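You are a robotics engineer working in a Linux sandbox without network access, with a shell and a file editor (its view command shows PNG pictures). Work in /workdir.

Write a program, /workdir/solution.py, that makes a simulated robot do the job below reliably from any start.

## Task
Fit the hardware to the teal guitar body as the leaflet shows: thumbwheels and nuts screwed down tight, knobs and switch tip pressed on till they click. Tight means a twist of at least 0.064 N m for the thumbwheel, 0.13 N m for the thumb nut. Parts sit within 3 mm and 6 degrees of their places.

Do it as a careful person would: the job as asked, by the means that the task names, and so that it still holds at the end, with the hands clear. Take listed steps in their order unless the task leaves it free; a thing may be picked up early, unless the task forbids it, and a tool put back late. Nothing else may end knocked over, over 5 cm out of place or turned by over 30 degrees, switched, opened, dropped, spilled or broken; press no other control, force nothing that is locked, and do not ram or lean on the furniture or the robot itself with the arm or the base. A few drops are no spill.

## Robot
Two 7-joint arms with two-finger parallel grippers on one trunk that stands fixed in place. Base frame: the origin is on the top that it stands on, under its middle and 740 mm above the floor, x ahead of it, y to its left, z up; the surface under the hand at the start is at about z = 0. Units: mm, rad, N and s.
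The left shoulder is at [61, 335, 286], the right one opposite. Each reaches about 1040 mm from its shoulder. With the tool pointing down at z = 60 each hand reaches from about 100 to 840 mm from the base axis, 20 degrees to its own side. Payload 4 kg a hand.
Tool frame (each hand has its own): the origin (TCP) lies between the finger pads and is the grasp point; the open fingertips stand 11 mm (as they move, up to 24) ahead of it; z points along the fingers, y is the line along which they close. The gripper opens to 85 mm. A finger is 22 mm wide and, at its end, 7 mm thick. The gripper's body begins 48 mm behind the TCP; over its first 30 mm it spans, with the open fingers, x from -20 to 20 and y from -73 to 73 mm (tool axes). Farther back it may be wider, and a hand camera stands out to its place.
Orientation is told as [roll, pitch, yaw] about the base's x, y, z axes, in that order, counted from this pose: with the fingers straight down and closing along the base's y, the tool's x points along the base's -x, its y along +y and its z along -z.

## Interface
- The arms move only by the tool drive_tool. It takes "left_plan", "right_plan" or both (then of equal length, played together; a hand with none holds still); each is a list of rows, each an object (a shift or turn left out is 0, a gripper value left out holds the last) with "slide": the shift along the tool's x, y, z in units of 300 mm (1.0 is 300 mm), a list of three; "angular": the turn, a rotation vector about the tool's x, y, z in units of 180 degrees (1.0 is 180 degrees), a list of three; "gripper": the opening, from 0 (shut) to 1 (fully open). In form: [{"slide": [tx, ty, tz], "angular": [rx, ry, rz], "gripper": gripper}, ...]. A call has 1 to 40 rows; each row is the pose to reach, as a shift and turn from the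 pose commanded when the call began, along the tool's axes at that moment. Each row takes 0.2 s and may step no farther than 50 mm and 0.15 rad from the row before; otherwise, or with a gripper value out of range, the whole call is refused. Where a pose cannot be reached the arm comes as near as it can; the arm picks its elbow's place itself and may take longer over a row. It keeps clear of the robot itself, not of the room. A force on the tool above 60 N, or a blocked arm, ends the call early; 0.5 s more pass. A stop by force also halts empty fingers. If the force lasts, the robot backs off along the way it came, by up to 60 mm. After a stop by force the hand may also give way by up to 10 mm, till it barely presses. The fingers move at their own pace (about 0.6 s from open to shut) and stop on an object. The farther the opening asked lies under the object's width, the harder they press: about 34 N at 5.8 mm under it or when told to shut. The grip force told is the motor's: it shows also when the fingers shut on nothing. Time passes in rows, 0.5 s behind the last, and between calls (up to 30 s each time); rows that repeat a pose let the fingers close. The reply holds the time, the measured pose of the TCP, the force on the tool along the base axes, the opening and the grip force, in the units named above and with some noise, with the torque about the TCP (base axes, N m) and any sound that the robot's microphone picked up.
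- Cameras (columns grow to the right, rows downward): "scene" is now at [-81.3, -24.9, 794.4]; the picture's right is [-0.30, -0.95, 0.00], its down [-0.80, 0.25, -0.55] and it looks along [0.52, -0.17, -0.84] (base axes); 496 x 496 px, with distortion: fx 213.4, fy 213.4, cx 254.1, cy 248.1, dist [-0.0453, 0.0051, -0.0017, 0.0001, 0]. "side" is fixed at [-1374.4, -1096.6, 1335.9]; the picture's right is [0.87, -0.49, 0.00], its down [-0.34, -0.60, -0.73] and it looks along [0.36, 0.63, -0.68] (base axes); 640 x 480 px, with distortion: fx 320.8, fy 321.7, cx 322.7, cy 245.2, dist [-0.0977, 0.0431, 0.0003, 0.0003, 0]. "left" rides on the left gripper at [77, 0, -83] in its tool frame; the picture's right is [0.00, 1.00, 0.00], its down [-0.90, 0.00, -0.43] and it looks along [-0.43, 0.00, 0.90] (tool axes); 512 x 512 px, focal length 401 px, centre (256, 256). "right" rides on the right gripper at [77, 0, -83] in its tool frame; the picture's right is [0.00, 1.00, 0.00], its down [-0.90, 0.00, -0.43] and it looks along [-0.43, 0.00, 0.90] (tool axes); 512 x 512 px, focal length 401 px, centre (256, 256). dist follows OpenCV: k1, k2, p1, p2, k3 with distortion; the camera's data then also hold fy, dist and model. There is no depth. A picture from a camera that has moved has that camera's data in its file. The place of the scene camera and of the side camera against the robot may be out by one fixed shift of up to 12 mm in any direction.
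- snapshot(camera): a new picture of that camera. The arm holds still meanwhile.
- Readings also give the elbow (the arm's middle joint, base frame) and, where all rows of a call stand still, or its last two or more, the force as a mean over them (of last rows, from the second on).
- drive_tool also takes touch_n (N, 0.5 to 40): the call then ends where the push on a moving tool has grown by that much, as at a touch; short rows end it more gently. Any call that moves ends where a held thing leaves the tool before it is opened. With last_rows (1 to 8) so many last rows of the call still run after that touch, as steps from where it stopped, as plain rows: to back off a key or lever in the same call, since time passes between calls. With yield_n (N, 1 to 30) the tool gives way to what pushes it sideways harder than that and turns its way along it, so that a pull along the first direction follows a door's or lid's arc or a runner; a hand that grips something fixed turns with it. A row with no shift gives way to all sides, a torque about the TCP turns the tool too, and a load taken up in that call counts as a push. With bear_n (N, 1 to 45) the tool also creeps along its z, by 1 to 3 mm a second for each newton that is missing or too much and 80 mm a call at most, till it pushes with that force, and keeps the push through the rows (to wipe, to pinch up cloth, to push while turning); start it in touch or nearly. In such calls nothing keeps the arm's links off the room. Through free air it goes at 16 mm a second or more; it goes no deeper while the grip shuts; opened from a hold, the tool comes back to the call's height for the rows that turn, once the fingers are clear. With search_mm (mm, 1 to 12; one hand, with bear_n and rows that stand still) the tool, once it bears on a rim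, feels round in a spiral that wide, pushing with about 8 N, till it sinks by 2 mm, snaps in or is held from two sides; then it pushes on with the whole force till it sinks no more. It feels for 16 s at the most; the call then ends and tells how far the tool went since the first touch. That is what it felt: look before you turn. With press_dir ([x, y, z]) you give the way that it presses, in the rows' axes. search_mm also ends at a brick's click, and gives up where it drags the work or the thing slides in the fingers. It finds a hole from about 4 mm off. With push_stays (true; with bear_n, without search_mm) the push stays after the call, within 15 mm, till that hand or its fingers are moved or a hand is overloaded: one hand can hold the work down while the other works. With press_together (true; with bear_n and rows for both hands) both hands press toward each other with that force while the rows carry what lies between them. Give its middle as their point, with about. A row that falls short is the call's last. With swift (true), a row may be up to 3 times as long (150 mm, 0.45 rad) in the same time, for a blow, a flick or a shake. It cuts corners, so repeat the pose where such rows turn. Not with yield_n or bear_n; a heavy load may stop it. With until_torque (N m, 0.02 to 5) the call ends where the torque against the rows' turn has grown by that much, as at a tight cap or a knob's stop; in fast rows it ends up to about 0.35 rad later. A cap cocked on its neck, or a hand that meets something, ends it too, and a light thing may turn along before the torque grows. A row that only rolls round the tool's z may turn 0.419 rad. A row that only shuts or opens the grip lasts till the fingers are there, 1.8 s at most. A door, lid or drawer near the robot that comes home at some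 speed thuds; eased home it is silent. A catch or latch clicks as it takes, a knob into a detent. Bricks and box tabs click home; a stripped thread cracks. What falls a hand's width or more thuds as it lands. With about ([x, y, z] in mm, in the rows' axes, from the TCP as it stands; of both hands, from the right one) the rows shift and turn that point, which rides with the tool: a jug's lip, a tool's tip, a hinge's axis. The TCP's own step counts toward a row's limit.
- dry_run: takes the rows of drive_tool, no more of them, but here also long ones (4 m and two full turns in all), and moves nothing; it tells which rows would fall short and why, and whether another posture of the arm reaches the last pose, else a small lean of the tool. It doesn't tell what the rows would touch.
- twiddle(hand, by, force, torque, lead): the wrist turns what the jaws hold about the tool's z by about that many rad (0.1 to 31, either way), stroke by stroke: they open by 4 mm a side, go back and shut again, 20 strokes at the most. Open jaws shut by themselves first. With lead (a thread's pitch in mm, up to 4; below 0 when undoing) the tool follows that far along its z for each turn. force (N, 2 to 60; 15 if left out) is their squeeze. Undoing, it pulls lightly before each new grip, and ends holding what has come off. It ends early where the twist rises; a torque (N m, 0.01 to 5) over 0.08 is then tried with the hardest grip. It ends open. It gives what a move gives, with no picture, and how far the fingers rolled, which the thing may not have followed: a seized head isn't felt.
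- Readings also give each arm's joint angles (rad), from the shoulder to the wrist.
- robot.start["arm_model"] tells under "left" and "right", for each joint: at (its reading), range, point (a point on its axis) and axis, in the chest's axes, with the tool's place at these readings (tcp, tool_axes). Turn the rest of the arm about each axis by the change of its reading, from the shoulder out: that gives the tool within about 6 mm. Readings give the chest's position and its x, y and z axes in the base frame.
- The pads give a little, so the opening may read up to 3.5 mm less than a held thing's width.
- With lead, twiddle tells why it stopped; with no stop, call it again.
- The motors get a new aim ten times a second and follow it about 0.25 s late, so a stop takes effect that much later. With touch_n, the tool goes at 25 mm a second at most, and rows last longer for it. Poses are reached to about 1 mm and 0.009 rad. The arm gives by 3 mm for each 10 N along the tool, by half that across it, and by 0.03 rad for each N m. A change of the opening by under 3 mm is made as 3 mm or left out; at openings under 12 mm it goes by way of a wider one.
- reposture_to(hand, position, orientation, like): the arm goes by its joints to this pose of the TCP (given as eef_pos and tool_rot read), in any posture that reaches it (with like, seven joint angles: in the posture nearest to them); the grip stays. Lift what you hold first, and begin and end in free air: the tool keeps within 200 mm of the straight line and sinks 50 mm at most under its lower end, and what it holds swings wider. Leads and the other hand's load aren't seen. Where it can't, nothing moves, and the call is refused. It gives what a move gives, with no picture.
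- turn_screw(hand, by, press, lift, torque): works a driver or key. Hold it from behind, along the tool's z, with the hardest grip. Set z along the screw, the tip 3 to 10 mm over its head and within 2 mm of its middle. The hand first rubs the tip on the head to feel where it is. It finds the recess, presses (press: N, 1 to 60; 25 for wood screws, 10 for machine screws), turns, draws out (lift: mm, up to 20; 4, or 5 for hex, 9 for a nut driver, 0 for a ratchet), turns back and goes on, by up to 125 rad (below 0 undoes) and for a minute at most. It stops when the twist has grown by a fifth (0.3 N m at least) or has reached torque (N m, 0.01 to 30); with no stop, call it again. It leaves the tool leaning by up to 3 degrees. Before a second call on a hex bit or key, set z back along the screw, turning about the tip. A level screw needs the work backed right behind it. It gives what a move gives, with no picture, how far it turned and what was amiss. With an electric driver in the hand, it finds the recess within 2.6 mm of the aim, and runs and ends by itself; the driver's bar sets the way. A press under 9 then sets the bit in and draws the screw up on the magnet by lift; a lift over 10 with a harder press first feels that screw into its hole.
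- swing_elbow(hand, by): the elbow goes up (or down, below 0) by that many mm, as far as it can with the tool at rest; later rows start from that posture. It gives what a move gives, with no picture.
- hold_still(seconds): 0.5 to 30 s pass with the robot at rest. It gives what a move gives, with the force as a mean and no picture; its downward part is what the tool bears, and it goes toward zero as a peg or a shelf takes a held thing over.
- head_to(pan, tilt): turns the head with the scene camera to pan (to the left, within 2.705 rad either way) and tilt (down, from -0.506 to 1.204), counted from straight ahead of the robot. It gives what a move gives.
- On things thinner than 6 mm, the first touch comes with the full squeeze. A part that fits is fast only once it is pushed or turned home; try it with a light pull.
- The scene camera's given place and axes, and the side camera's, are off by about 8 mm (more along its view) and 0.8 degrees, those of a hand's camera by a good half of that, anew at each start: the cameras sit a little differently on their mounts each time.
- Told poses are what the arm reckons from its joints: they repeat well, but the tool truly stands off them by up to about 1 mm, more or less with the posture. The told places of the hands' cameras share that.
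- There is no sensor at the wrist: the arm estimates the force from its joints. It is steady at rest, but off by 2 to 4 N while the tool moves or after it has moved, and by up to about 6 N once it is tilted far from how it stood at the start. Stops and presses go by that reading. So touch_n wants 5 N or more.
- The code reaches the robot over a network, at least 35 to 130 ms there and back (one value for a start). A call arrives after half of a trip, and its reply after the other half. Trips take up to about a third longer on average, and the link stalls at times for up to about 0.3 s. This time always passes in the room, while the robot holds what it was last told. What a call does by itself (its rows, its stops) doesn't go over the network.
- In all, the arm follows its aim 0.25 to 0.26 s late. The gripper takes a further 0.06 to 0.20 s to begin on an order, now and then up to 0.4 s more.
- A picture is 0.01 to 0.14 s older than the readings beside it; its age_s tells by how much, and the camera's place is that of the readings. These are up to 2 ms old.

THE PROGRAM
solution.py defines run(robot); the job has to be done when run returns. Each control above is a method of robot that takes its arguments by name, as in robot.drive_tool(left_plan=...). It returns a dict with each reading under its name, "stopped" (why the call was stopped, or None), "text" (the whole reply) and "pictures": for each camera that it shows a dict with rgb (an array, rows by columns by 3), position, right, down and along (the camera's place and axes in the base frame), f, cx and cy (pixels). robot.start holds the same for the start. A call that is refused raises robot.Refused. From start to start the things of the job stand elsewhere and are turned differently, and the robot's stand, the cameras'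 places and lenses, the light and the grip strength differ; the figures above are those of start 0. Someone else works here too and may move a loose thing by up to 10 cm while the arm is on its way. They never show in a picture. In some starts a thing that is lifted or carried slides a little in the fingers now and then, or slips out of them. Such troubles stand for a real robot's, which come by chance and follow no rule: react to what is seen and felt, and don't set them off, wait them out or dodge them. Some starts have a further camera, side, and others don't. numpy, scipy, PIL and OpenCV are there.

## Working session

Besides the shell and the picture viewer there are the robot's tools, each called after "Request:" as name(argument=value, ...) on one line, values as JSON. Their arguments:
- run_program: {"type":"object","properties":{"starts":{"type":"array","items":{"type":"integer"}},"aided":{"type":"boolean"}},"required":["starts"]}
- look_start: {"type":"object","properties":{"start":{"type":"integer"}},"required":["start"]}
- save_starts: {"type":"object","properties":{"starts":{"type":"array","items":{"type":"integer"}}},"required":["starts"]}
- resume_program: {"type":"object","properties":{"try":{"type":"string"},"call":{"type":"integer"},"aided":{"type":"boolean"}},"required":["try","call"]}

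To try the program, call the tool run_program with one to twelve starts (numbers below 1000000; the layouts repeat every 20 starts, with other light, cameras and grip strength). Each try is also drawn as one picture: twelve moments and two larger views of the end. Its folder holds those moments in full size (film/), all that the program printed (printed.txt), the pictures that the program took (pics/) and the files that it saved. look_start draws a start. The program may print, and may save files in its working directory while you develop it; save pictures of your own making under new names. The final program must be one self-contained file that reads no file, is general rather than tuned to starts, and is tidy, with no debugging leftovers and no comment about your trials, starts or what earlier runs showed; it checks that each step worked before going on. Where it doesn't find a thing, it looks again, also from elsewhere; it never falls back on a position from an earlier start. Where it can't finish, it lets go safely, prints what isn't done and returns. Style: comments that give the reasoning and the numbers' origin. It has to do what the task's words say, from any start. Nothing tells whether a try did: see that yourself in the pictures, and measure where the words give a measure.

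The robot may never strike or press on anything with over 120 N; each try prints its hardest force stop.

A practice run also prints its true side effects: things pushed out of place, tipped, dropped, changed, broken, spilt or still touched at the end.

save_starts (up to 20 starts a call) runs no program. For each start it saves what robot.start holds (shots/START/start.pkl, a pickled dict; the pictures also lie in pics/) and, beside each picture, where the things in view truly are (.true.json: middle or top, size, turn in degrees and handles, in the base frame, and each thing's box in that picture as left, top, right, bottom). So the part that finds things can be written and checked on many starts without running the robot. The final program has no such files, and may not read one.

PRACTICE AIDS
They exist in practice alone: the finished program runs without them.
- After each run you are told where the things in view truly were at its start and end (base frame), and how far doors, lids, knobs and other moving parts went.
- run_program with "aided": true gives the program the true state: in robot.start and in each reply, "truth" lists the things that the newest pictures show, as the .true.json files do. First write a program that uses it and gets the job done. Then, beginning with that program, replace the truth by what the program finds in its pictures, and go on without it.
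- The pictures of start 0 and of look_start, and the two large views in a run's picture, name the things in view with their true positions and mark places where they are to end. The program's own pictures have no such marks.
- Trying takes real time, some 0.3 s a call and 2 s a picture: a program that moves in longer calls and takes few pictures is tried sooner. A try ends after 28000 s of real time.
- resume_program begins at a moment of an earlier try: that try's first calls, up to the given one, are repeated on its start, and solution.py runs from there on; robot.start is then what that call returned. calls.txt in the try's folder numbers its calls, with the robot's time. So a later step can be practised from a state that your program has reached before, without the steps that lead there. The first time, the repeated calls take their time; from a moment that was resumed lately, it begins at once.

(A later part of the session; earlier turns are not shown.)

```bash
cd /workdir; cat src/j_bench.py
```

```text
# ---------------------------------------------------------------- getting about over the bench

HIGH = 305.0    # with the TCP this high the fingers pass over everything on the bench
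# Places on the table to look at, in the body's frame: parts lie up to 520 mm along and 310 mm across from it.
SURVEY = [(-520, -90), (-520, 90), (-370, 230), (-370, 0), (-370, -230), (-170, -230), (-170, 0), (-170, 230),
          (40, -230), (260, -230), (260, 0), (260, 230), (440, 230), (440, 0), (440, -230)]
# Views for calibrating a camera: the wrist's roll, the lean, the distance, and the place on the body.
# Different rolls tell the camera's shift from the body's, different leans its tilt from its shift.
CALIBRATION = [(-1.9, 0, 200, 60, 25), (-1.3, 0.5, 230, 90, -25), (-0.6, -0.2, 180, 40, 0), (0, 0.5, 190, 30, 30),
               (0, 0.1, 160, 70, -30), (0.6, -0.2, 240, 60, 0), (1.3, 0.5, 200, 40, -25), (1.9, 0, 190, 80, 25)]

Choice = collections.namedtuple('Choice', 'cost pose')
Move = collections.namedtuple('Move', 'cost arm part width pick target')
EASY = 2.2      # the cost up to which no better move is looked for
NO_CHOICE = Choice(math.inf, None)
cost_of = operator.attrgetter('cost')


def aimed(spot, heading, lean, distance=None):
    """The tool pose from which the hand's camera looks at spot; with no distance, from HIGH."""
    axes = tool_axes(heading, lean)
    along, offset = axes @ HAND_CAMERA.R[:, 2], axes @ HAND_CAMERA.p
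    return Pose(spot - (distance or (spot[2] - offset[2] - HIGH) / along[2]) * along - offset, axes)


class Bench:
    """What is known of the bench, and how the arms get about over it."""

    def __init__(self, robot):
        self.robot = robot
        self.arms = [Arm(robot, 'left'), Arm(robot, 'right')]
        self.body = None
        self.room = None
        self.parts = []
        self.plank = []         # the rest on which the pickguard and the switch ring are kept
        self.overviews = []
        self.first_views = []   # the survey's pictures,
        self.origins = []       # and the parts as they stood in them
        self.phantoms = []      # what looked like a part from afar but not from near, once for each time
        self.failures = []      # (arm, tool pose) for each that did not work out

    # ---- obstacles

    def things(self, but=None):
        """All that has a known shape, as prisms."""
        loads = [arm.load for arm in self.arms]
        shapes = [(OUTLINE, 0, 0)] + FITTINGS
        return ([Prism(self.body.apply(lifted(polygon, 0)), self.body.p[2] + top, 0.7) for polygon, _, top in shapes]
                + self.plank + [part.prism() for part in self.parts if part is not but and part not in loads])

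    def obstacles(self, but=None):
        everywhere = box(4000, 4000)
        if self.room is not None:
            return ROBOT_FEET + MAST + self.things(but) + [self.room, Prism(everywhere, 0), Prism(self.room.mat, MAT_TOP, 8)]
        # Before the survey all is taken as filled up to the leaflet's height, and the wall as close behind it.
        wall = [] if self.body is None else [Prism(box(2000, 4000, self.body.p[0] + 1350), 2000)]
        return ROBOT_FEET + MAST + wall + [Prism(everywhere, 270)]

    def other(self, arm):
        return self.arms[arm is self.arms[0]]

    def idle_arm(self, arm):
        """The other arm as it will stand while this one works."""
        other = self.other(arm)
        return other.rods(other.parking(), other.elbow_for(other.parking())[1])

    @staticmethod
    def clearance(arm, poses, hand, obstacles, margin=0.0, rises=(0,)):
        """For each pose, the least gap to the obstacles at any of these rises above it."""
        centres, radii = arm.balls(poses, hand)
        centres = centres + np.reshape(rises, (-1, 1, 1, 1)) * UP
        return np.min([obstacle.gaps(centres, radii + margin).min((0, 2)) for obstacle in obstacles], 0)

    def bad_luck(self, arm, pose):
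        """What has failed once is tried in another way if there is one."""
        return sum(1.5 for failed, failure in self.failures
                   if failed is arm and math.dist(failure.p[:2], pose.p[:2]) < 15 and failure.gap(pose)[1] < 0.35)

    def ranked(self, arm, choices, hand, obstacles, margin=0.0, rises=(0,)):
        """The choices of pose that are in reach and free, with the cost of their strain and lack of room added."""
        choices = [Choice(cost + max(arm.strain(pose), arm.strain(pose.shifted(min(rises[-1], 50) * UP))), pose)
                   for cost, pose in choices]
        choices = [choice for choice in choices if choice.cost < math.inf]
        if not choices:
            return []
        gaps, own_gaps = (self.clearance(arm, [pose for _, pose in choices], hand, group, margin, rises)
                          for group in (obstacles, self.idle_arm(arm) + COLUMNS + MAST))
        # The robot keeps up to 26 mm more from itself than these balls and rods do.
        crowding = 2 * np.maximum(0, 1 - gaps / AMPLE) ** 2 + 4 * np.maximum(0, 1 - own_gaps / 30) ** 2
        return sorted((Choice(cost + more + self.bad_luck(arm, pose), pose) for (cost, pose), more, gap
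                       in zip(choices, crowding, np.minimum(gaps, own_gaps)) if gap > 0), key=cost_of)

    # ---- travel

    def go(self, arm, goal, but=None):
        """Take the arm to goal by a free way, with the other arm parked."""
        self.park(self.other(arm))
        self.travel(arm, goal, but)

    def park(self, arm):
        for azimuth in (1.2, 1.0, 1.4):
            if not arm.parked:
                with contextlib.suppress(OutOfReach):
                    self.travel(arm, arm.parking(azimuth))
                    arm.parked = True

    def travel(self, arm, goal, but=None):
        arm.raise_elbow()
        other = self.other(arm)
        with self.attempt(arm, goal):
            rows = self.way(arm, goal, other.rods(other.pose, other.read('elbow')) + self.obstacles(but))
            if rows is None:
                raise OutOfReach(f'the {arm.name} arm has no free way to {goal.p.round()}')
            arm.parked = False
            stopped = arm.drive(rows[1:])
            if stopped:
                raise Trouble(f'the {arm.name} arm was stopped on its way: {stopped}')

    @contextlib.contextmanager
    def attempt(self, arm, pose):
        """Trouble in this block counts against the pose, unless it is that a part has slipped."""
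        try:
            yield
        except Trouble:
            self.failures += [(arm, pose)] * (not arm.lost_load)
            raise

    def way(self, arm, goal, obstacles):
        """Rows from the arm's aim to goal that are free and that the robot accepts, or None.

        Close to the robot the way up may be barred, so there are stops to go by: a step forward from
        either end, and low over the body, from where ways lead under the other arm and past the mast."""
        hand, begun = arm.hand(), [[arm.aim]]

        def onward(rows, stop):
            legs = itertools.islice(self.legs(arm, rows[-1], stop, hand, obstacles), 6)
            return first(rows + leg for leg in legs if arm.can_follow(rows + leg))

        def before(pose):
            return [pose.shifted(120 * turn_z(angle)[:, 0]) for angle in (0, -0.8, 0.8)]

        rows = onward(begun[0], goal)
        if rows or self.room is None:
            return rows
        middles = [Pose(self.body.p + UP * 85, tool_axes(heading)) for heading in np.arange(8) * math.pi / 4]
        for stops in (before(arm.aim), middles, before(goal)):
            starts = begun[::-1]
            for _, stop in self.ranked(arm, [Choice(0, stop) for stop in stops], hand, obstacles, 7)[:2]:
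                with contextlib.suppress(OutOfReach):
                    there = first(onward(start, stop) for start in starts)
                    rows = there and onward(there, goal)
                    log('   by way of', stop.p, bool(there), bool(rows))  # DEV
                    if rows:
                        return rows
                    begun += [there] if there else []
        return None

    @staticmethod
    def legs(arm, start, goal, hand, obstacles):
        """Rows that go up, across and down: the lowest first, but last those that pass nearer than 7 mm."""
        def gaps(poses, margin):
            centres, radii = arm.balls(poses, hand)
            return (obstacle.gaps(centres, radii + margin).min() for obstacle in obstacles)

        # To each thing the way may come as near as its ends are.
        least = {margin: np.minimum(0, np.subtract(list(gaps([start, goal], margin)), 0.5)) for margin in (0, 3)}
        least[7] = np.zeros(len(obstacles))

        def free(poses, margin):
            return all(gap > limit for gap, limit in zip(gaps(poses, margin), least[margin]))

        top, narrow = max(start.p[2], goal.p[2]), []
        for height in [top] + [z for z in (top + 35, 130, 210, 310, 380) if z > top + 20]:
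            leave, arrive = arm.raised(start, height), arm.raised(goal, height)
            up, down = straight(start, leave), straight(arrive, goal)
            if not free(up + down, 0):
                continue
            distance, angle = leave.gap(arrive)
            for across in arm.crossings(leave, arrive, height):
                if distance < 2 and angle < 0.02 and len(across) == 2 or free(across, 7):
                    yield paced(up) + paced(across) + paced(down)
                else:
                    narrow.append((up, across, down))
        yield from (paced(up) + paced(across) + paced(down) for up, across, down in narrow if free(across, 3))

    # ---- looking round

    def look_from(self, arm, choices):
        """A picture from the best of these poses that the arm gets to, in a list; none if there is no such pose."""
        for _, pose in self.ranked(arm, choices, arm.hand(), self.obstacles(), 9)[:3]:
            with contextlib.suppress(OutOfReach):
                self.go(arm, pose)
                if arm.load is None and arm.width < FULL_OPEN - 3 and pose.p[2] > HIGH - 1:
                    arm.grip(FULL_OPEN)
                return [arm.look()]
        log('   no view')  # DEV
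        return []

    def overview(self, arm, spot):
        """Look at a place from high up, as straight down as the arm allows."""
        roll = arm.polar(arm.aim)[5]
        poses = [(lean, aimed(spot, heading, lean)) for heading in np.arange(16) * math.pi / 8
                 for lean in (-0.3, -0.15, 0, 0.2, 0.45, 0.65, 0.85)]
        return self.look_from(arm, [Choice(2 * abs(lean - CAMERA_TILT) + 0.2 * abs(arm.polar(pose)[5] - roll), pose)
                                    for lean, pose in poses])

    def nearer_arm(self, spot):
        return min(self.arms, key=lambda arm: np.linalg.norm(spot - arm.shoulder))

    def survey_spots(self):
        return [self.body.apply([u, v, -BODY_TOP]) for u, v in SURVEY]

    def find_body(self):
        """Find the body with the head's camera; failing that, with the arms out of the way and the head turned."""
        grid, yaws = Grid((0, -800), (800, 800), 5), np.radians(np.arange(-180, 180, 4))
        score, body = spot_body(View(self.robot.start['pictures']['scene']), grid, yaws)
        for pan in (0, -0.6, 0.6):
            if score > 0.6:
                break
            for arm in self.arms:
                self.park(arm)
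            self.robot.head_to(pan=pan, tilt=1.0)
            picture = self.robot.snapshot(camera='scene')['pictures']['scene']
            score, body = max((score, body), spot_body(View(picture), grid, yaws), key=lambda match: match[0])
        if score < 0.4:
            raise Trouble('the teal body is not in view')
        self.body = body

    def refind_body(self, arm):
        """Look at the whole body from above, in case it has been moved. Returns the pictures."""
        views = self.overview(arm, self.body.p)
        for view in views:
            score, body = respot_body(view, self.body, 130)
            log('body from above', score, body.p, body.yaw)  # DEV
            if score > 0.45:
                self.set_body(body)
        return views

    def set_body(self, body):
        self.body = body
        for part in self.parts:
            if part.seat is not None:
                part.pose = body @ part.seat

    def calibrate(self, arm):
        for _ in range(3):
            views = []
            for roll, best_lean, distance, u, v in CALIBRATION:
                poses = [(lean, aimed(self.body.apply([u, v, 0]), heading, lean, distance))
                         for heading in np.arange(24) * math.pi / 12 for lean in (-0.2, 0, 0.25, 0.5)]
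                views += self.look_from(arm, [Choice(2 * abs(arm.polar(pose)[5] - roll) + 2 * abs(lean - best_lean), pose)
                                              for lean, pose in poses])
            if len(views) > 3:
                mount, body, share = calibrate(views, self.body)
                log('calibrated', arm.name, mount[:3], np.degrees(mount[3:]), body.p, np.degrees(body.yaw), share, len(views))  # DEV
                if share > 0.75:
                    arm.mount = mount
                    self.set_body(body)
                    return
            self.refind_body(arm)
        raise Trouble(f'the {arm.name} camera does not show the recesses of the body where they should be')

    def survey(self):
        """Map the bench from high up, calibrate both hand cameras on the body, and find the parts."""
        self.find_body()
        seen = {}
        for arm in self.arms:
            seen[arm] = self.refind_body(arm)
            spots = [spot for spot in self.survey_spots() if self.nearer_arm(spot) is arm]
            for spot in spots[::-arm.side]:
                seen[arm] += self.overview(arm, spot)
            arm.grey = mat_colour(seen[arm], self.body)
            for view in seen[arm]:
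                view.grey = arm.grey
            self.overviews += seen[arm]
        self.map_room()
        for arm in self.arms[::-1]:
            self.calibrate(arm)
            for view in seen[arm]:
                view.remount(arm.mount)
        postures = [(kind.standing, 1 + kind.rest) for kind in LEAFLET_ORDER] + [(TIP.lying, 1)]
        self.adopt(search(self.overviews, postures, self.room, False), 0.42)
        self.first_views, self.origins = list(self.overviews), [part.prism() for part in self.parts]
        self.room = None
        self.map_room()
        log_state(self)  # DEV

    def map_room(self):
        prisms = self.origins + self.plank + [part.prism() for part in self.parts]
        self.room = Room(self.overviews, self.body, prisms, self.room)

    def look_round(self, part):
        """Room that no camera has looked through counts as filled, so more pictures may open a way to a part."""
        for by in ((0, 0, 0), (50, 0, 0), (0, 50, 0), (-50, 0, 0), (0, -50, 0)):
            self.overviews += self.overview(self.nearer_arm(part.middle), part.middle + by)
        self.map_room()

    def free_seats(self, kind):
        return [seat for seat in kind.seats if not any(part.home is seat for part in self.parts)]

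    def could_be(self, part):
        """Whether a part seen here is still missing, is on the table or the body, and is not where another is."""
        kind, middle = part.kind, part.middle
        # The table begins under the robot.
        on_table = -30 < middle[0] < self.room.wall and abs(self.body.local(middle)[0]) < BENCH_HALF
        # It is high up over the body and low away from it; at the body's side it may lean on that.
        apart = self.things()[0].gaps(middle[None] * [1, 1, 0], 1.0)[0]
        borne = middle[2] > 30 if apart < 0 else middle[2] < 30 or apart < kind.radius and middle[2] < 55
        # Parts are laid out apart; later they may have fallen across each other, or onto their seat.
        core = middle + 0.8 * (part.pose.apply(kind.corners) - middle)
        taken = any(math.dist(other.middle[:2], middle[:2]) < 3 + other.kind.half[0] / 2 if self.origins else
                    other.prism().gaps(np.vstack([core, middle]) * [1, 1, 0], 0.01).min() < 0 for other in self.parts)
        on_seat = any(np.linalg.norm((self.body.local(middle) - seat.p)[:2]) < 7 for seat in self.free_seats(kind))
        return (on_table and borne and (on_seat or not taken) and self.doubts(part) < 2
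                and len(kind.seats) > sum(other.kind is kind for other in self.parts))

    def adopt(self, found, least):
        """Take over the best of these (score, part). Returns whether there was any."""
        count = len(self.parts)
        for score, part in sorted(found, key=lambda item: -item[0]):
            if score > least and self.could_be(part):
                self.ground(part)
                self.parts.append(part)
                log('found', part.kind.name, part.middle, round(part.frame.yaw, 2), 'lies' * int(part.lies), 'inverted' * int(part.inverted), score)  # DEV
        kept = [part.pose.apply(lifted(box(100, 24) if part.kind is GUARD else circle(24), 0))
                for part in self.parts if part.kind.rest and 8 < part.frame.p[2] < 20]
        if kept and any(part.kind.rest for part in self.parts[count:]):
            self.plank = [Prism(hull(np.vstack(kept)), self.room.floor(kept[0].mean(0)) + GUARD.rest, 0.5)]
        return len(self.parts) > count

    def likelihood(self, part, views):
        """0 to 1. A part looks right from all sides, is hardly inside other things, and is new since the survey."""
        posture, edges, views = part.posture, part.posture.edges.moved(part.frame), part.showing(views)
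        if not views:
            return 0.0
        frame, match = locate(views, part.kind.edges.moved(posture.offset), part.frame,
                              [1, 1, 0.5, 0, 0, 0.05 * bool(posture.period)])
        part.pose = frame @ posture.offset
        # It may be hidden or in the glare in some of the pictures.
        score = np.quantile(match * [paint_fits(view, posture, frame) for view in views], 0.6)
        crowded = min(thing.gaps(part.middle[None], 0.0)[0] for thing in ROBOT_FEET + [self.room]) < 0
        if self.displaced(part):
            shifts = np.array(list(itertools.product(span(3, 1.5), span(3, 1.5), [0])))
            before = max(agreement(view, edges, shifts).max() for view in self.first_views) / len(edges.points)
            # Mere grain agrees by up to 0.3. Something is left of the score, as the survey may have missed it.
            score *= 1 - np.clip(before - 0.3, 0, 0.45)
        return score * (0.6 if crowded else 1) * (0.8 if len(views) < 2 else 1)

    def displaced(self, part):
        return all(math.dist(origin.middle, part.middle[:2]) > 10 for origin in self.origins)

    def doubts(self, part):
        """How often this part has been looked for in vain at its place."""
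        return sum(other.kind is part.kind and np.linalg.norm(other.middle - part.middle) < 10 for other in self.phantoms)

    def ground(self, part):
        """Planning goes by the floors' true heights, so the few mm that pictures are off are taken out."""
        floor, foot = self.room.floor(part.middle), part.frame.p[2]
        for level in (floor, floor + part.kind.rest, self.body.p[2]):
            if abs(level - foot) < 4 and not part.leans:
                part.pose = part.pose.shifted(UP * (level - foot))
                break

    def seek(self, kind, near=None):
        """Look for a missing part round the place where it last was, and then all over the bench."""
        postures = [(posture, floor) for posture in kind.postures for floor in (1, self.body.p[2])]
        postures += [(kind.standing, 1 + kind.rest)] * bool(kind.rest)
        spots = sorted(self.survey_spots() + [self.body.p], key=lambda spot: self.nearer_arm(spot).parked)
        rounds = [spots[k:k + 4] for k in range(0, len(spots), 4)]
        if near is not None:
            rounds[:0] = near + [(0, 0, 0), (40, 40, 0)], near + [(110, 0, 0), (0, 130, 0), (-110, 0, 0), (0, -130, 0)]
        views, guesses = [], [Part(kind, self.body @ seat) for seat in self.free_seats(kind)]
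        for places in rounds:
            new = [view for spot in places for view in self.overview(self.nearer_arm(spot), spot * [1, 1, 0])]
            views += new
            guesses += [part for _, part in search(new, postures, self.room, True) if self.could_be(part)][:10]
            found = sorted(((self.likelihood(part, views), part) for part in guesses), key=lambda item: -item[0])
            # It may also lean or lie on something. Any shape fits better with so much freedom, hence the 0.1.
            leaning = [part.tilted(part.showing(views)) for _, part in found[:6] if len(part.showing(views)) > 1]
            found += [(self.likelihood(part, views) - 0.1, part) for part in leaning]
            log('seek', kind.name, [(round(float(s), 2), *p.middle.round().tolist(), round(np.degrees(arccos(p.pose.R[2, 2])))) for s, p in sorted(found, key=lambda i: -i[0])[:3]])  # DEV
            # Parts come to 0.65 and more, look-alikes to under 0.5; a doubtful one is tried only in the end.
            if self.adopt(found, 0.33 if places is rounds[-1] else 0.55):
                return
        self.phantoms.clear()
        raise Trouble(f'no {kind.name} is to be seen on the bench')

    # ---- choosing grips

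    def easiest(self, arm, poses, hand, obstacles, margin=0.0):
        """Of these tool poses, the one that is best reached straight from above."""
        choices = [Choice(0, pose) for pose in poses]
        return first(self.ranked(arm, choices, hand, obstacles, margin, (0, 15, 40, 75))) or NO_CHOICE

    def handiest(self, poses, hand, obstacles):
        """The arm that gets best to one of these poses, and that pose. Changing arms takes time."""
        choices = {arm: self.easiest(arm, poses, hand, obstacles) for arm in self.arms}
        arm = min(choices, key=lambda arm: choices[arm].cost + 0.3 * arm.parked)
        if choices[arm].pose is None:
            raise OutOfReach(f'neither hand gets to {poses[0].p.round()}')
        return arm, choices[arm].pose

    @staticmethod
    def releases(kind, held, target):
        """The tool poses that put a part held like this at target, with the hand on top and the fingers level."""
        _, across, along = (target.R[2] @ kind.turns @ held.R.T).T
        return [target @ Pose(R=axes) @ held.inverse() for axes in kind.turns[(abs(across) < 0.15) & (along < -0.44)]]

    def placing(self, arm, kind, held, width, target, obstacles, margin=0.0):
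        """The tool pose at which to let go. It may be a little high where the fingers have no room."""
        # On the body a part has to be 2.5 mm into its guide before it is let go.
        guided = max(0, kind.entry - self.body.local(target.p)[2] - 2.5)
        best, poses = NO_CHOICE, self.releases(kind, held, target)
        for drop in (0, 2.2, 3.45, 5.4, 7.3, 10):
            if drop <= guided and 0.15 * drop < best.cost:
                cost, pose = self.easiest(arm, [pose.shifted(drop * UP) for pose in poses],
                                          hand_balls(width, SPARE), obstacles, margin)
                best = min(best, Choice(cost + 0.15 * drop, pose), key=cost_of)
        return best

    def moves(self, part, targets, but=None):
        """For each of the targets that the part can be taken to in one grip, the easiest way to do so."""
        obstacles, options, frame = self.obstacles(but or part), grips(part, part.overturned), part.frame
        turns = [frame] if part.lies else [frame @ alike for alike in part.kind.alike]
        nominal = [(frame @ grip.tool).inverse() @ part.pose for grip in options]

        @functools.cache
        def picking(k, arm):
            poses = [turned @ options[k].tool for turned in turns]
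            poses += [levelled(pose, options[k].width) for pose in poses * part.leans]
            return self.easiest(arm, poses, hand_balls(options[k].width, SPARE), obstacles)

        for target in targets:
            best = Move(math.inf, None, part, 0, None, target)
            for (k, grip), arm in itertools.product(enumerate(options), self.arms):
                cost = grip.cost + 0.3 * arm.parked
                # A hand that leans by more than 0.6 rad is good enough for the table only.
                fit = target.p[2] < BODY_TOP / 2 or grip.tool.R[2, 2] < -0.8 or part.overturned
                if (fit and cost < best.cost and self.releases(part.kind, nominal[k], target)
                        and cost + picking(k, arm).cost < best.cost):
                    picking_cost, pick = picking(k, arm)
                    # The true grip will be up to half a mm off the planned one.
                    cost += picking_cost + self.placing(arm, part.kind, gripped(pick, part), grip.width, target,
                                                        obstacles, 0.5).cost
                    if cost < best.cost:
                        best = Move(cost, arm, part, grip.width, pick, target)
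            if best.arm:
                yield best

    def free_spots(self, part, near):
        """Level, roomy places on the table for this part, the handiest first and 60 mm apart."""
        room, radius = self.room, part.kind.radius
        points = room.grid.at(0)[::2, ::2][room.flat[::2, ::2] > radius + 8]
        gaps = [thing.gaps(points, radius + 20) for thing in self.things(part) + ROBOT_FEET + [room]]
        # To take it up again a hand needs room higher up too, and is at ease 300 to 540 mm from its shoulder.
        gaps = np.min(gaps + [room.gaps(points + 110 * UP, 65)], 0)
        reach = np.min([abs(np.linalg.norm((points - arm.shoulder)[:, :2], axis=1) - 420) for arm in self.arms], 0)
        costs = np.linalg.norm((points - near)[:, :2], axis=1) - 6 * np.minimum(gaps, 30) + 3 * np.maximum(reach, 120)
        spots = []
        for k in np.argsort(costs):
            if gaps[k] > 0 and len(spots) < 20 and all(math.dist(points[k], spot) > 60 for spot in spots):
                spots.append(points[k] + UP * room.floor(points[k]))
        return spots

    def by_the_table(self, part, target, layings):
        """The best move to one of these poses on the table, rated by the harder of it and the move after it."""
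        best, found = None, 0
        for move in self.moves(part, layings):
            laid = Part(part.kind, move.target)
            if best is None or move.cost < best.cost:
                after = target if laid.stands else laid.pose if laid.overturned else laid.frame
                for onward in self.moves(laid, [after], part):
                    move = move._replace(cost=max(move.cost, onward.cost))
                    best, found = min(best or move, move, key=cost_of), found + 1
            # The more have been tried, the less is to be hoped for from the rest.
            if best and best.cost < EASY + 0.3 * max(0, found - 4):
                break
        return best

    def next_move(self, part, seat):
        """Straight to its seat if one grip does it with ease; else by way of the table if that is easier.

        A part that leans settles anyhow as the fingers shut, so it is always laid flat first."""
        kind, target = part.kind, self.body @ seat
        if part.overturned and not part.leans:
            return first(self.moves(part, [part.pose]))
        best = first(self.moves(part, [target] * (part.stands and not part.leans)))
        spots = self.free_spots(part, (part.middle + target.p) / 2)
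        yaws = np.arange(8) * math.pi / 4
        stages = [[upright(spot, yaw) for spot in spots for yaw in yaws if yaw < (kind.period or 0.1)]]
        if not part.stands:
            # What cannot be stood up in one grip is first laid down with its hole where a hand can lean towards.
            own = part.frame.inverse() @ part.pose if part.lies or kind.period else kind.lying.offset
            stages.append([upright(spot, yaw) @ own for spot in spots for yaw in yaws])
        for extra, layings in enumerate(stages, 1):
            if best is None or best.cost > EASY + extra:
                move = self.by_the_table(part, target, layings)
                if move and (best is None or move.cost + extra < best.cost):
                    best = move._replace(cost=move.cost + extra)
        return best
```

```bash
cd /workdir; head -c 17000 src/k_work.py
```

```text
# ---------------------------------------------------------------- measuring from near

HOVER = 22.0    # how far over a thing the hand stops to look


class Inspector(Bench):
    """Measures parts and seats with the camera of the hand that is going to work on them."""

    def hover_over(self, part, pose):
        """pose raised till the fingertips are HOVER above the part."""
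        return pose.shifted(UP * (part.prism().top + HOVER - pose.apply([0, 0, tip_reach(0)])[2]))

    def look_twice(self, arm, hover, points, but=None):
        """Two pictures of these points for depth, the second from hover.

        The tool's axes stay as they will be for the work, so that errors of arm and camera cancel."""
        heading = turn_z(math.atan2(hover.R[1, 0], hover.R[0, 0]))
        # Set back by 55 mm the camera is nearly over the thing.
        poses = [hover.shifted(heading @ shift) for shift in (
            (-55, 0, 5), (-55, 0, 40), (-30, 45, 25), (-30, -45, 25), (0, 45, 40), (0, -45, 40), (45, 0, 40), (0, 0, 70))]
        views = self.look_from(arm, [Choice(k / 2 + 5 * (1 - share), pose) for k, (pose, share)
                                     in enumerate(zip(poses, arm.would_show(poses, points))) if share > 0.2])
        self.go(arm, hover, but)
        return views + [arm.look()]

    def missing(self, part):
        self.parts.remove(part)
        self.phantoms.append(part)
        print(f'The {part.kind.name} is not at {part.middle[:2].round()}; looking for it.')
        self.seek(part.kind, part.middle)

    def refit_loose(self, arm, part, hover):
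        """Measure a loose part. Returns the picture from hover, or None if the part is not there."""
        kind, before, doubts = part.kind, part.pose, self.doubts(part)
        views = self.look_twice(arm, hover, before.apply(kind.corners), part)
        floor = self.room.floor(part.middle)
        match = part.measure(views, kind.edges, 6, span(1.5, 1.5), floor).mean()
        if len(kind.marks) and not part.lies:
            # Glare may hide the marks too, but then their edges still match.
            marked = any(shows_marks(view, kind, part.frame) for view in views)
            if marked if part.inverted else not marked and match < 0.6:
                part.swap_ends()
                match = part.measure(views, kind.edges, 3, span(1.5, 1.5), floor).mean()
        paint = max(paint_fits(view, part.posture, part.frame) for view in views)
        log('loose', kind.name, 'at', part.middle, 'off', part.pose.p - before.p, round(wrap(part.pose.yaw - before.yaw), 3), 'match', match, 'paint', round(paint, 2))  # DEV
        log_fit(views, kind, part.pose)  # DEV
        if match > 0.5 and part.stands and self.mistaken(part, views):
            return None
        # Good fits match by 0.65 and more. What has been found here a second time is believed more readily.
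        if match < (0.35 if doubts else 0.5) or paint < 0.3 * (match < 0.7 or not doubts):
            part.pose = before
            self.missing(part)
            return None
        if kind in PRESSED_ON and not part.lies:
            if all(part.shows_hole(view, 0 if part.inverted else kind.height) for view in views) != part.inverted:
                part.swap_ends()
        return views[-1]

    def mistaken(self, part, views):
        """Whether it has the colours of the kind with the same outline, which glare hides from afar."""
        def paint(kind):
            return np.mean([paint_fits(view, kind.standing, part.frame) for view in views])

        twin = first(kind for kind in LEAFLET_ORDER if kind is not part.kind and kind.radius == part.kind.radius)
        if twin is None or paint(twin) < paint(part.kind) + 0.3 or not self.free_seats(twin):
            return False
        log('mistaken', part.kind.name, paint(part.kind), paint(twin))  # DEV
        # If that makes one too many of that kind, the others are in doubt and will be looked for anew.
        if sum(other.kind is twin for other in self.parts) == len(twin.seats):
            self.parts = [other for other in self.parts if other.kind is not twin or other.seat is not None]
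        part.kind = twin
        self.ground(part)
        return True

    def look_closely(self, part, headings):
        """refit_loose with the camera towards one of these headings; beside the body from higher up."""
        opening, place = min(2 * part.kind.radius + 30, FULL_OPEN), upright(part.middle, part.frame.yaw)
        poses = [self.hover_over(part, place @ Pose(R=tool_axes(heading, lean)) @ Pose(-UP * 24))
                 for heading in headings for lean in (-0.25, 0)]
        for rise in (0, 30):
            with contextlib.suppress(OutOfReach):
                arm, hover = self.handiest([pose.shifted(rise * UP) for pose in poses], hand_balls(opening),
                                           self.obstacles(part))
                arm.grip(opening)
                return self.refit_loose(arm, part, hover)
        raise OutOfReach(f'neither hand gets over the {part.kind.name}')

    def tell_ends(self, part):
        """Look at one end of a lying part to see whether that is the one with the hole, if a hand gets there."""
        kind, part.ends_tried = part.kind, True
        view = self.look_closely(part, [end + skew for end in (0, math.pi) for skew in (0, -0.3, 0.3, -0.55, 0.55)])
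        if view is not None:
            facing_top = part.pose.local(view.camera.p)[2] > 0
            if part.shows_hole(view, kind.height * facing_top) == facing_top:
                part.swap_ends()
            part.ends_known = True
            self.ground(part)

    def refit_held(self, arm, view):
        """Measure how the part sits in the fingers: it may have slid or turned between the pads."""
        kind, tool = arm.load.kind, view.tool
        pads = tool @ Pose(UP * (tip_reach(arm.width) - 4))
        own = pads.inverse() @ tool @ arm.held
        normal = unit(np.cross(tool.R[:, 1], pads.p - view.camera.p))
        axes = np.column_stack([normal, tool.R[:, 1], np.cross(normal, tool.R[:, 1])])
        # One picture does not tell how far away the part is, so that is left out of the fit.
        skew = 0.01 * bool(kind.period)
        fits = []
        for pitch, play in (((0,), 0.002), (span(0.44, 0.04), 0.03)):
            spread = [1, 0.6, 0.02, skew, play, skew]
            pose, _ = locate([view], kind.edges.moved(own), pads, spread, axes, x=span(8), pitch=pitch)
            # The grip is known to 0.35 mm. What the part is off by more, it has slid downwards.
            off = (pose.p - pads.p) @ normal
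            way = 0.35 ** 2 * normal + max(0, 4 * off ** 2 - 0.35 ** 2) * normal[2] * UP
            pose = pose.shifted(off * (way / (way @ normal) - normal))
            fits.append(locate([view], kind.edges.moved(own), pose, spread, axes))
        log('held', kind.name, *[x for pose, match in fits for x in (pads.local(pose.p), Rotation.from_matrix(pads.R.T @ pose.R).as_rotvec(degrees=True), match, '|')])  # DEV
        (straight_on, plain_match), (turned, match) = fits
        arm.held = gripped(tool, Part(kind, (turned if match[0] > plain_match[0] + 0.1 else straight_on) @ own))
        log_fit([view], kind, tool @ arm.held)  # DEV

    def landmarks(self, views):
        """The edges of the body and of the fitted parts that these pictures can show."""
        fitted = [part for part in self.parts if part.seat is not None]
        shapes = [(None, LANDMARKS.moved(self.body))] + [(part, part.kind.proud.moved(part.pose)) for part in fitted]
        kept = []
        for owner, edges in shapes:
            rays = np.array([unit(view.camera.p - edges.points) for view in views])
            points = edges.points + rays * np.array([0, 3, 7, 12, 18, 26])[:, None, None, None]
            shown = np.any([view.shows(view.project(edges.points)) for view in views], 0)
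            for part in fitted:
                if part is not owner:
                    shown &= part.prism().gaps(points, 0.01).min((0, 1)) > 0
            kept.append(edges[shown])
        return join(kept)

    def refit_body(self, views, seat, kind, poses, least=0.45):
        """Measure the body's pose at a seat, past a part of this kind with these poses in the pictures.

        Returns whether it is about where it was."""
        views = [copy.copy(view) for view in views]
        for view, pose in zip(views, poses):
            view.usable = view.usable.copy()
            for corners in kind.blocks:
                view.hide(pose.apply(corners), 4)
        at = self.body @ seat
        edges = self.landmarks(views).moved(at.inverse())
        found, match = locate(views, edges, at, [1, 1, 1, 0, 0, 0.01], x=span(4), y=span(4), z=span(1), yaw=span(0.01, 0.01))
        log('body', 'off', found.p - at.p, round(np.degrees(wrap(found.yaw - at.yaw)), 2), 'match', match, 'points', len(edges.points))  # DEV
        if match.max() >= least:
            self.set_body(found @ seat.inverse())
        return match.max() >= least

    def regain_body(self, arm):
        """Find the body from above, and then its fittings. Returns whether it has been moved."""
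        before, views = self.body, self.refind_body(arm)
        views += self.look_from(arm, [Choice(abs(lean - 0.3), aimed(self.body.p, heading, lean, 260))
                                      for heading in np.arange(12) * math.pi / 6 for lean in (0, 0.3, 0.6)])
        if views:
            edges = self.landmarks(views).moved(self.body.inverse())
            found, match = locate(views, edges, self.body, [1, 1, 1, 0, 0, 0.01],
                                  x=span(9, 1.5), y=span(9, 1.5), yaw=span(0.06, 0.012))
            log('regained', found.p - before.p, np.degrees(found.yaw - before.yaw), match)  # DEV
            self.set_body(found)
        distance, angle = before.gap(self.body)
        return distance > 3 or angle > 0.02

    def home_for(self, part, seat):
        """Of the poses on the seat that look alike, the one that is nearest to the part's."""
        return min((self.body @ seat @ alike for alike in part.kind.alike), key=lambda pose: pose.gap(part.pose)[1])

    def examine(self, arm, hover, part, seat):
        """Measure where a part is on its seat, and count it as fitted if all is right."""
        kind = part.kind
        views = self.look_twice(arm, hover, part.pose.apply(kind.corners), part)
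        if not self.refit_body(views, seat, kind, [part.pose] * 2) and self.regain_body(arm):
            raise Trouble('the body has been moved')
        part.pose = home = self.home_for(part, seat)
        match = part.measure(views, kind.proud, 2, np.arange(-2, kind.entry - seat.p[2] + 2), home.p[2] - 1)
        off, angle = home.local(part.pose.p), home.gap(part.pose)[1]
        log('seat', kind.name, 'off', off, 'angle', round(np.degrees(angle), 1), 'match', match)  # DEV
        log_fit(views, kind, part.pose)  # DEV
        if match.mean() < 0.4:
            self.missing(part)
        # Of the 3 mm and 6 degrees allowed, 0.6 mm and 2 degrees are left for the measurement's own error.
        elif np.linalg.norm(off * [1, 1, off[2] > 0]) < 2.4 and angle < 0.07:
            if part.fast or kind not in (*THREADS, *PRESSED_ON):
                part.home, part.seat = seat, self.body.inverse() @ part.pose


# ---------------------------------------------------------------- the work

STAND_OFF = 150.0   # how far back one hand waits before it takes a part from the other


def corner_first(kind, entry, held):
    """Tool poses that hook a pickup into its cavity or a ring over its pickup, from where their rims are level.

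    They have 0.6 mm of play a side, and caught on a rim they turn in the fingers and wedge. Tilted, one
    corner enters with 2 mm to spare; laid against its mate it then guides the rest as the part levels out."""
    level, side = entry @ held, -1 if kind is RING else 1
    # The corner that is away from the hand, so that the tilt lifts the hand and stands it up.
    x, y, _ = np.where(level.local(entry.apply(-UP * 100)) < 0, 1, -1)
    corner = Pose((19 * x, 35 * y, 0))
    steps = (1, -1.5, 3), (1, -1.5, -2.5), (1, 1.3, -2.5), (0.5, 1.3, -2.5), (0, 1.3, -2.5), (0, 0, -4)
    return [level @ corner @ Pose((side * out * x, side * out * y, z), turn(tilt * np.array([-0.065 * y, 0.11 * x, 0])))
            @ corner.inverse() @ held.inverse() for tilt, out, z in steps]


class Fitter(Inspector):
    """Picks, places, screws and presses, and looks whether each has worked."""

    # ---- taking and putting down

    def take(self, move):
        """Returns whether the hand now holds the part."""
        arm, part = move.arm, move.part
        planned, bearing = part.frame, (part.posture, part.leans)
        arm.grip(move.width + SPARE)
        if self.refit_loose(arm, part, self.hover_over(part, move.pick)) is None:
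            return False
        pick = part.frame @ planned.inverse() @ move.pick
        distance, angle = pick.gap(move.pick)
        if distance > 4 or angle > 0.1 or (part.posture, part.leans) != bearing:
            self.ground(part)
            return False
        with self.attempt(arm, pick):
            if not arm.can_follow(straight(arm.aim, pick)):
                raise OutOfReach(f'the {arm.name} arm does not get down to the {part.kind.name}')
            above = self.hover_over(part, pick).p[2] - HOVER - pick.p[2]
            arm.approach(pick, (above + 11, above + 3))
            unloaded = arm.lift
            short = arm.feel(pick, step=3)
            log('down', round(short, 2), arm.pose.p - pick.p, 'lift', arm.lift)  # DEV
            if short > 2:
                raise Trouble(f'the fingers met something {short:.0f} mm above the grip on the {part.kind.name}')
            arm.grip(move.width + 4)
            low = part.frame.local(pick.apply(hand_balls(move.width)[:, :3]))[:, 2].min()
            if part.kind.rest and low > 0 and not part.leans:
                # A thin part that lies flat is held only by fingertips that slide along the ground.
                arm.feel(pick.shifted(UP * (part.kind.low - low)), step=1)
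                log('floor', arm.pose.p - pick.p, arm.lift - unloaded)  # DEV
                arm.ease(unloaded)
            self.shut(arm, part, move.width, pick)
        arm.slide(arm.aim.shifted(UP * 36))
        return True

    @staticmethod
    def shut(arm, part, width, pick):
        arm.grip(0)
        arm.settle()
        log('shut', round(arm.width, 1), 'of', width, 'moved', arm.pose.p - pick.p, 'lift', arm.lift)  # DEV
        # The pads give, so the opening reads up to 3.5 mm less than the width.
        if not -4.5 < arm.width - width < 2:
            raise Trouble(f'the fingers shut to {arm.width:.0f} mm on a {part.kind.name} of {width:.0f} mm')
        # The pads bring the part to their middle; the other two ways it stays as the hand met it.
        arm.load, arm.across, arm.holding = part, width, arm.width
        arm.held = gripped(pick, part).shifted(arm.pose.local(pick.p) * [1, 0, 1])

    def let_go(self, arm):
        """Open the fingers and go straight up, clear of the part."""
        part, arm.load = arm.load, None
        part.pose, part.ends_tried, part.tries = arm.pose @ arm.held, False, 0
        arm.grip(arm.across + SPARE)
        arm.slide(self.hover_over(part, arm.aim))

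    def put_down(self, arm, target):
        """Stand or lay what the hand holds on the table."""
        part = arm.load
        _, pose = self.placing(arm, part.kind, arm.held, arm.across, target, self.obstacles())
        if pose is None:
            raise Trouble(f'there is no room to put the {part.kind.name} down')
        release = pose @ arm.held
        self.go(arm, pose.shifted(UP * 40))
        self.refit_held(arm, arm.look())
        pose = release @ arm.held.inverse()
        arm.approach(pose, (18, 6))
        unloaded = arm.lift
        short = arm.feel(pose.shifted(-UP * 1.2))
        log('put down', round(short, 2), arm.lift - unloaded)  # DEV
        arm.ease(unloaded)
        self.let_go(arm)
        part.pose = Pose(part.pose.p, release.R).shifted(UP * (self.room.floor(part.middle) - part.frame.p[2]))

    def set_aside(self, arm):
        """Put what the hand holds down wherever there is room, upright if the grip allows."""
        kind, spots = arm.load.kind, self.free_spots(arm.load, (arm.pose.p + arm.shoulder) / 2)
        for posture, spot, k in itertools.product((kind.standing, kind.lying, kind.inverted), spots, range(4)):
            if arm.load is not None:
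                with contextlib.suppress(Trouble):
                    self.put_down(arm, upright(spot, k * QUARTER) @ posture.offset)
                arm.check_load()

    def meeting(self, giver):
        """Where the held part can be passed on: the giver's pose, and the other hand's grip from the part's top."""
        taker, held, mine = self.other(giver), giver.held, hand_balls(giver.width, SPARE)

        def cost(grip):
            theirs = hand_
```

```bash
cd /workdir; tail -c +17001 src/k_work.py
```

```text
balls(grip.width, SPARE)
            between = (held @ grip.tool).apply(theirs[:, :3])[:, None] - mine[:, :3]
            return grip.cost - min((np.linalg.norm(between, axis=-1) - theirs[:, 3:] - mine[:, 3]).min(), 20) / 5

        grip = min(grips(Part(giver.load.kind, Pose()), True), key=cost)
        steps = np.arange(16) * math.pi / 8
        turns = [turn_z(yaw) @ turn_y(tilt) @ tool_axes(roll) for yaw in steps for tilt in steps[1:5] for roll in steps]
        options = []
        for place, axes in itertools.product(((420, 0, 200), (450, 130, 330), (450, -130, 330)), turns):
            pose = Pose(place, axes)
            stops = [(arm, tool @ Pose(-UP * back)) for back in (0, STAND_OFF)
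                     for arm, tool in ((giver, pose), (taker, pose @ held @ grip.tool))]
            # Neither hand points upwards or reaches across from the other's side.
            if all(stop.R[2, 2] < 0.2 and arm.side * stop.R[1, 2] < 0.05 for arm, stop in stops):
                strain = sum(arm.strain(stop) for arm, stop in stops)
                options += [(strain + place[2] / 100 + self.bad_luck(giver, pose), pose, stops)] * (strain < math.inf)
        obstacles = self.obstacles()
        for _, pose, stops in sorted(options, key=lambda option: option[0]):
            if all(self.clearance(arm, [stop], mine, obstacles, 10)[0] > 0 for arm, stop in stops):
                return pose, grip
        raise Trouble(f'there is no room to turn the {giver.load.kind.name} over')

    def hand_over(self, giver):
        """Turn a long part the right way up: the other hand takes it from its top and puts it down."""
        part, taker = giver.load, self.other(giver)
        pose, grip = self.meeting(giver)
        self.go(giver, pose)
        self.refit_held(giver, giver.look())
        part.pose = giver.pose @ giver.held
        pick = part.pose @ grip.tool
        taker.grip(grip.width + SPARE)
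        with self.attempt(giver, pose):
            self.travel(taker, pick @ Pose(-UP * STAND_OFF))
            try:
                taker.slide(pick @ Pose(-UP * 35))
                taker.settle()
                taker.feel(pick, step=3)
                log('met', taker.pose.local(pick.p), np.degrees(taker.pose.gap(pick)[1]), taker.read('contact_force'))  # DEV
                if taker.pose.gap(pick)[0] > 2.5:
                    raise Trouble(f'the {taker.name} hand does not get round the {part.kind.name}')
                self.shut(taker, part, grip.width, pick)
                giver.load = None
            finally:
                # Whichever hand does not have the part backs out.
                leaving = giver if taker.load is part else taker
                leaving.grip(max(leaving.width, grip.width) + SPARE)
                leaving.slide(leaving.aim @ Pose(-UP * STAND_OFF))
        self.set_aside(taker)

    # ---- fitting

    def line_up(self, arm, seat):
        """Bring the held part over its seat and measure both. Returns the tool pose at which to let go."""
        kind, least = arm.load.kind, 0.45
        for _ in range(4):
            # If need be the fingers do without their own margin of 1 mm; the obstacles keep theirs.
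            pose = first(self.placing(arm, kind, arm.held, arm.across, self.body @ seat, self.obstacles(), margin).pose
                         for margin in (0, -0.9))
            if pose is None:
                raise Trouble(f'the {kind.name} cannot be brought to its seat in this grip')
            release = self.body.inverse() @ pose @ arm.held
            hover = pose.shifted(UP * (max(kind.entry, 8) + HOVER - release.p[2]))
            views = self.look_twice(arm, hover, (self.body @ seat).apply(kind.corners))
            self.refit_held(arm, views[-1])
            if not self.refit_body(views, seat, kind, [view.tool @ arm.held for view in views], least):
                # If it is where it was after all, the pictures are merely poor.
                least = 0.45 if self.regain_body(arm) else 0.2
                continue
            goal = self.body @ release @ arm.held.inverse()
            distance, angle = goal.gap(pose)
            if distance < 5 and angle < 0.08:
                return goal
        raise Trouble(f'the {kind.name} and its seat are not seen clearly enough')

    def insert(self, arm, seat):
        """Lower the held part onto its seat, press it on if it is of that kind, and let go."""
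        part, kind = arm.load, arm.load.kind
        goal = self.line_up(arm, seat)

        def depth(pose):
            return kind.entry - self.body.local((pose @ arm.held).p)[2]

        entry, full = goal.shifted(UP * depth(goal)), kind.entry - seat.p[2]
        # A threaded part stops where its thread begins, and one that is pressed on 2 mm before its click.
        wanted = min(depth(goal), full - THREADS.get(kind, 2 * (kind in PRESSED_ON))) - 1.2
        arm.approach(entry, (16, 11, 7, 3.5))
        unloaded, arm.heard_click = arm.lift, False
        log('above', arm.pose.p - entry.p, np.degrees(arm.pose.gap(goal)[1]), 'depth wanted', wanted)  # DEV
        lead_in = corner_first(kind, entry, arm.held) if kind in (*PICKUPS, RING) else []
        arm.feel(*lead_in, goal.shifted(-UP * 1.2))
        log('lowered', arm.pose.p - entry.p, np.degrees(arm.pose.gap(goal)[1]), 'depth', depth(arm.pose), 'force', arm.read('contact_force'), 'lift', arm.lift - unloaded)  # DEV
        # What is 5 mm into its guide finds the rest of the way by itself.
        if depth(arm.pose) < min(wanted, 5):
            arm.slide(Pose(arm.aim.p, goal.R))
            arm.push(10, search_mm=6 if self.bad_luck(arm, goal) else 4)
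            log('searched', arm.pose.p - entry.p, 'depth', depth(arm.pose), 'force', arm.read('contact_force'))  # DEV
            if kind.period:
                # The hand also sinks if a long part is caught at one end and turns between the pads.
                self.refit_held(arm, arm.look())
            if depth(arm.pose) < min(wanted, 5) or (arm.pose @ arm.held).R[2, 2] < math.cos(0.08):
                self.failures.append((arm, goal))
                arm.ease(unloaded)
                arm.slide(arm.aim.shifted(UP * HOVER))
                raise Trouble(f'the {kind.name} does not go onto its seat')
        # The pads hold about 27 N along the fingers; off its shaft, so much would turn the part over.
        for force in (19, 26):
            if kind in PRESSED_ON and not arm.heard_click and (force < 20 or depth(arm.pose) > wanted):
                arm.push(force)
                log('pressed', force, 'depth', depth(arm.pose), arm.heard_click)  # DEV
        arm.ease(unloaded)
        part.fast = kind in PRESSED_ON and arm.heard_click
        log('eased', 'depth', depth(arm.pose), 'lift', arm.lift - unloaded)  # DEV
        self.let_go(arm)
        self.examine(arm, arm.aim, part, seat)

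    def started(self, kind, seat):
        """The part that is on this seat's guide and only needs screwing or pressing home, if any."""
        # What does not go home in so many tries is taken off again, unless it is screwed fast.
        most = 2 if kind in (*THREADS, *PRESSED_ON) else 1
        for part in self.parts:
            if part.kind is kind and part.seat is None and (part.tries < most or part.fast and kind in THREADS):
                home = self.home_for(part, seat)
                (x, y, z), angle = home.local(part.pose.p), home.gap(part.pose)[1]
                if math.hypot(x, y) < 2.5 + kind.radius / 30 and z < kind.entry - seat.p[2] - 1 and angle < 0.25:
                    return part
        return None

    def come_over(self, part, seat, poses, width):
        """Bring a hand over a started part and look again. Returns the arm and the best of these poses."""
        before = part.pose.p
        try:
            arm, pose = self.handiest(poses, hand_balls(width, SPARE), self.obstacles(part))
        except OutOfReach:
            part.tries += 1
            raise
        arm.grip(2 * part.kind.radius + SPARE)
        self.examine(arm, self.hover_over(part, pose), part, seat)
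        return arm, pose.shifted(part.pose.p - before)

    def tighten(self, part, seat):
        kind, hold = part.kind, holds(part.kind)[0]
        poses = [upright(part.pose.p) @ alike @ tool_for(hold, 0, -PAD_HALF) for alike in kind.alike]
        arm, pose = self.come_over(part, seat, poses, hold.width)
        if self.started(kind, seat) is not part:
            return
        part.tries += 1
        pose.p[:2] = self.body.apply(seat.p)[:2]
        way = max(0, self.body.local(part.pose.p)[2] - seat.p[2])
        arm.approach(pose, (kind.height + 14, kind.height + 7, kind.height + 2))
        if arm.feel(pose, step=3) > 2:
            raise Trouble(f'the fingers do not get round the {kind.name}')
        turns, stopped = 0.0, None
        for _ in range(14):
            # One turn a call. The arm does not follow steps as fine as the thread, so it is set down in between.
            before, stopped = stopped, arm.call('twiddle', hand=arm.name, by=2 * math.pi, lead=PITCH, force=25,
                                                torque=TORQUES[kind])
            rolled = float(re.search(r'fingers rolled: *(-?[\d.]+)', arm.reply['text']).group(1))
            turns += rolled / (2 * math.pi)
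            arm.settle()
            log('twiddled', rolled, stopped, 'off', arm.pose.p - pose.p, 'way', way, 'width', arm.width, 'F', arm.read('contact_force'))  # DEV
            # A single stop may be a mere snag; tight is what stops again without turning on.
            if before and stopped and rolled < 0.3:
                part.fast = 'torque' in stopped
                break
            axes = turn_z(arm.pose.yaw - pose.yaw) @ pose.R
            arm.slide(Pose(pose.p - UP * min(turns * PITCH, way), axes))
        arm.grip(2 * kind.radius + SPARE)
        arm.slide(self.hover_over(part, arm.aim))
        self.examine(arm, self.hover_over(part, pose), part, seat)

    def press_home(self, part, seat):
        """Press with the shut fingertips: hard on a part that has not clicked, lightly on one that hangs."""
        kind, clicks = part.kind, part.kind in PRESSED_ON
        spots = part.pose.apply(lifted(kind.outline * (0 if clicks else 0.85), kind.height))
        spots = spots[np.argsort(-spots[:, 2])[:1 if clicks else 2]]
        poses = [tool_for(Hold(0, heading, 0, *spot), lean, 0 if lean else -PAD_HALF) for spot in spots
                 for heading in np.arange(12) * math.pi / 6 for lean in (0, 0.15, 0.3)]
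        arm, pose = self.come_over(part, seat, poses, 0)
        if self.started(kind, seat) is not part:
            return
        part.tries += 1
        arm.grip(0)
        arm.approach(pose, (12, 4))
        unloaded = arm.lift
        arm.feel(pose.shifted(-UP * 6))
        arm.push(36 if clicks else 8)
        log('pressed home', arm.pose.p - pose.p, arm.heard_click)  # DEV
        arm.ease(unloaded)
        arm.slide(self.hover_over(part, arm.aim))
        # Having borne more than any push fit needs, it is judged by its height alone.
        part.fast = clicks
        arm.grip(2 * kind.radius + SPARE)
        self.examine(arm, arm.aim, part, seat)

    # ---- the job

    def reconsider(self, part):
        """A part that no hand can take may be a look-alike or lie otherwise, or more pictures may open a way."""
        self.look_round(part)
        try:
            self.look_closely(part, np.arange(16) * math.pi / 8)
        except OutOfReach:
            self.missing(part)

    def step_towards(self, kind, seat):
        """Do the next thing that brings a part of this kind nearer to being fitted."""
        for arm in self.arms:
            if arm.load is not None:
                return self.insert(arm, seat)
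        part = self.started(kind, seat)
        if part is not None:
            return (self.tighten if kind in THREADS else self.press_home)(part, seat)
        loose = [part for part in self.parts if part.kind is kind and part.seat is None]
        if not loose:
            return self.seek(kind)
        for part in loose:
            if part.lies and kind in PRESSED_ON and not part.ends_known and not part.ends_tried:
                return self.tell_ends(part)
        # One that lies on the body goes first, as it may be in the way; then one that has fallen, maybe on the other.
        on_body = [part for part in loose if part.middle[2] > BODY_TOP - 10]
        moves = first([move for move in (self.next_move(part, seat) for part in group) if move] for group in (
            on_body, [part for part in loose if self.displaced(part) and part not in on_body],
            [part for part in loose if not self.displaced(part)]))
        if not moves:
            self.reconsider(loose[0])
            raise Trouble(f'no hand had room to take a {kind.name}')
        target = self.body @ seat
        move = min(moves, key=cost_of)
        log('move', kind.name, move.arm.name, 'cost', round(move.cost, 2), 'w', move.width, 'lean', round(math.asin(move.pick.R[2, 0]), 2), 'from', move.part.middle, 'to', move.target.p)  # DEV
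        passing = move.target is move.part.pose
        if not self.take(move):
            return None
        if move.target.gap(target)[0] < 1:
            return self.insert(move.arm, seat)
        if passing:
            return self.hand_over(move.arm)
        return self.put_down(move.arm, move.target)

    def recover(self, arm, regrip):
        """After trouble: look for what has fallen, and get an empty hand up out of whatever it is in."""
        arm.settle()
        part = arm.load
        if arm.lost_load:
            arm.load, part.pose = None, arm.pose @ arm.held
            self.parts.remove(part)
            arm.slide(arm.aim.shifted(UP * 30 * (arm.aim.p[2] < 130)))
            self.seek(part.kind, part.middle)
        elif part is not None and (regrip or not part.stands):
            self.set_aside(arm)
        elif part is None and not arm.parked and arm.aim.p[2] < 130:
            arm.grip(arm.width + SPARE)
            arm.slide(arm.aim.shifted(UP * 40))

    def fit(self, kind, seat):
        troubles = 0
        for _ in range(36):
            if seat not in self.free_seats(kind):
                return
            log_step(self, kind, seat)  # DEV
            try:
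                self.step_towards(kind, seat)
            except Trouble as trouble:
                log('TROUBLE', trouble)  # DEV
                troubles += 1
                if troubles > 11:
                    raise
                print(f'Trying again: {trouble}.')
                for arm in self.arms:
                    with contextlib.suppress(Trouble):
                        self.recover(arm, troubles % 2 == 0)
        raise Trouble(f'the {kind.name} does not end up fitted')

    def finish(self):
        """Put down whatever is still held, take the hands away and tell what is not done."""
        for arm in self.arms:
            with contextlib.suppress(Trouble):
                if arm.load is not None:
                    self.set_aside(arm)
            if arm.lost_load:
                arm.load = None
        for arm in self.arms * 2:
            with contextlib.suppress(Trouble):
                self.park(arm)
        undone = [kind.name for kind in LEAFLET_ORDER for _ in self.free_seats(kind)]
        print('Not done: ' + ', '.join(undone) + '.' if undone else 'All parts are fitted.')


def run(robot):
    fitter = Fitter(robot)
    try:
        fitter.survey()
        for kind in LEAFLET_ORDER:
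            for seat in kind.seats:
                fitter.fit(kind, seat)
    except Trouble as trouble:
        print(f'Stopped: {trouble}.')
    finally:
        fitter.finish()
```

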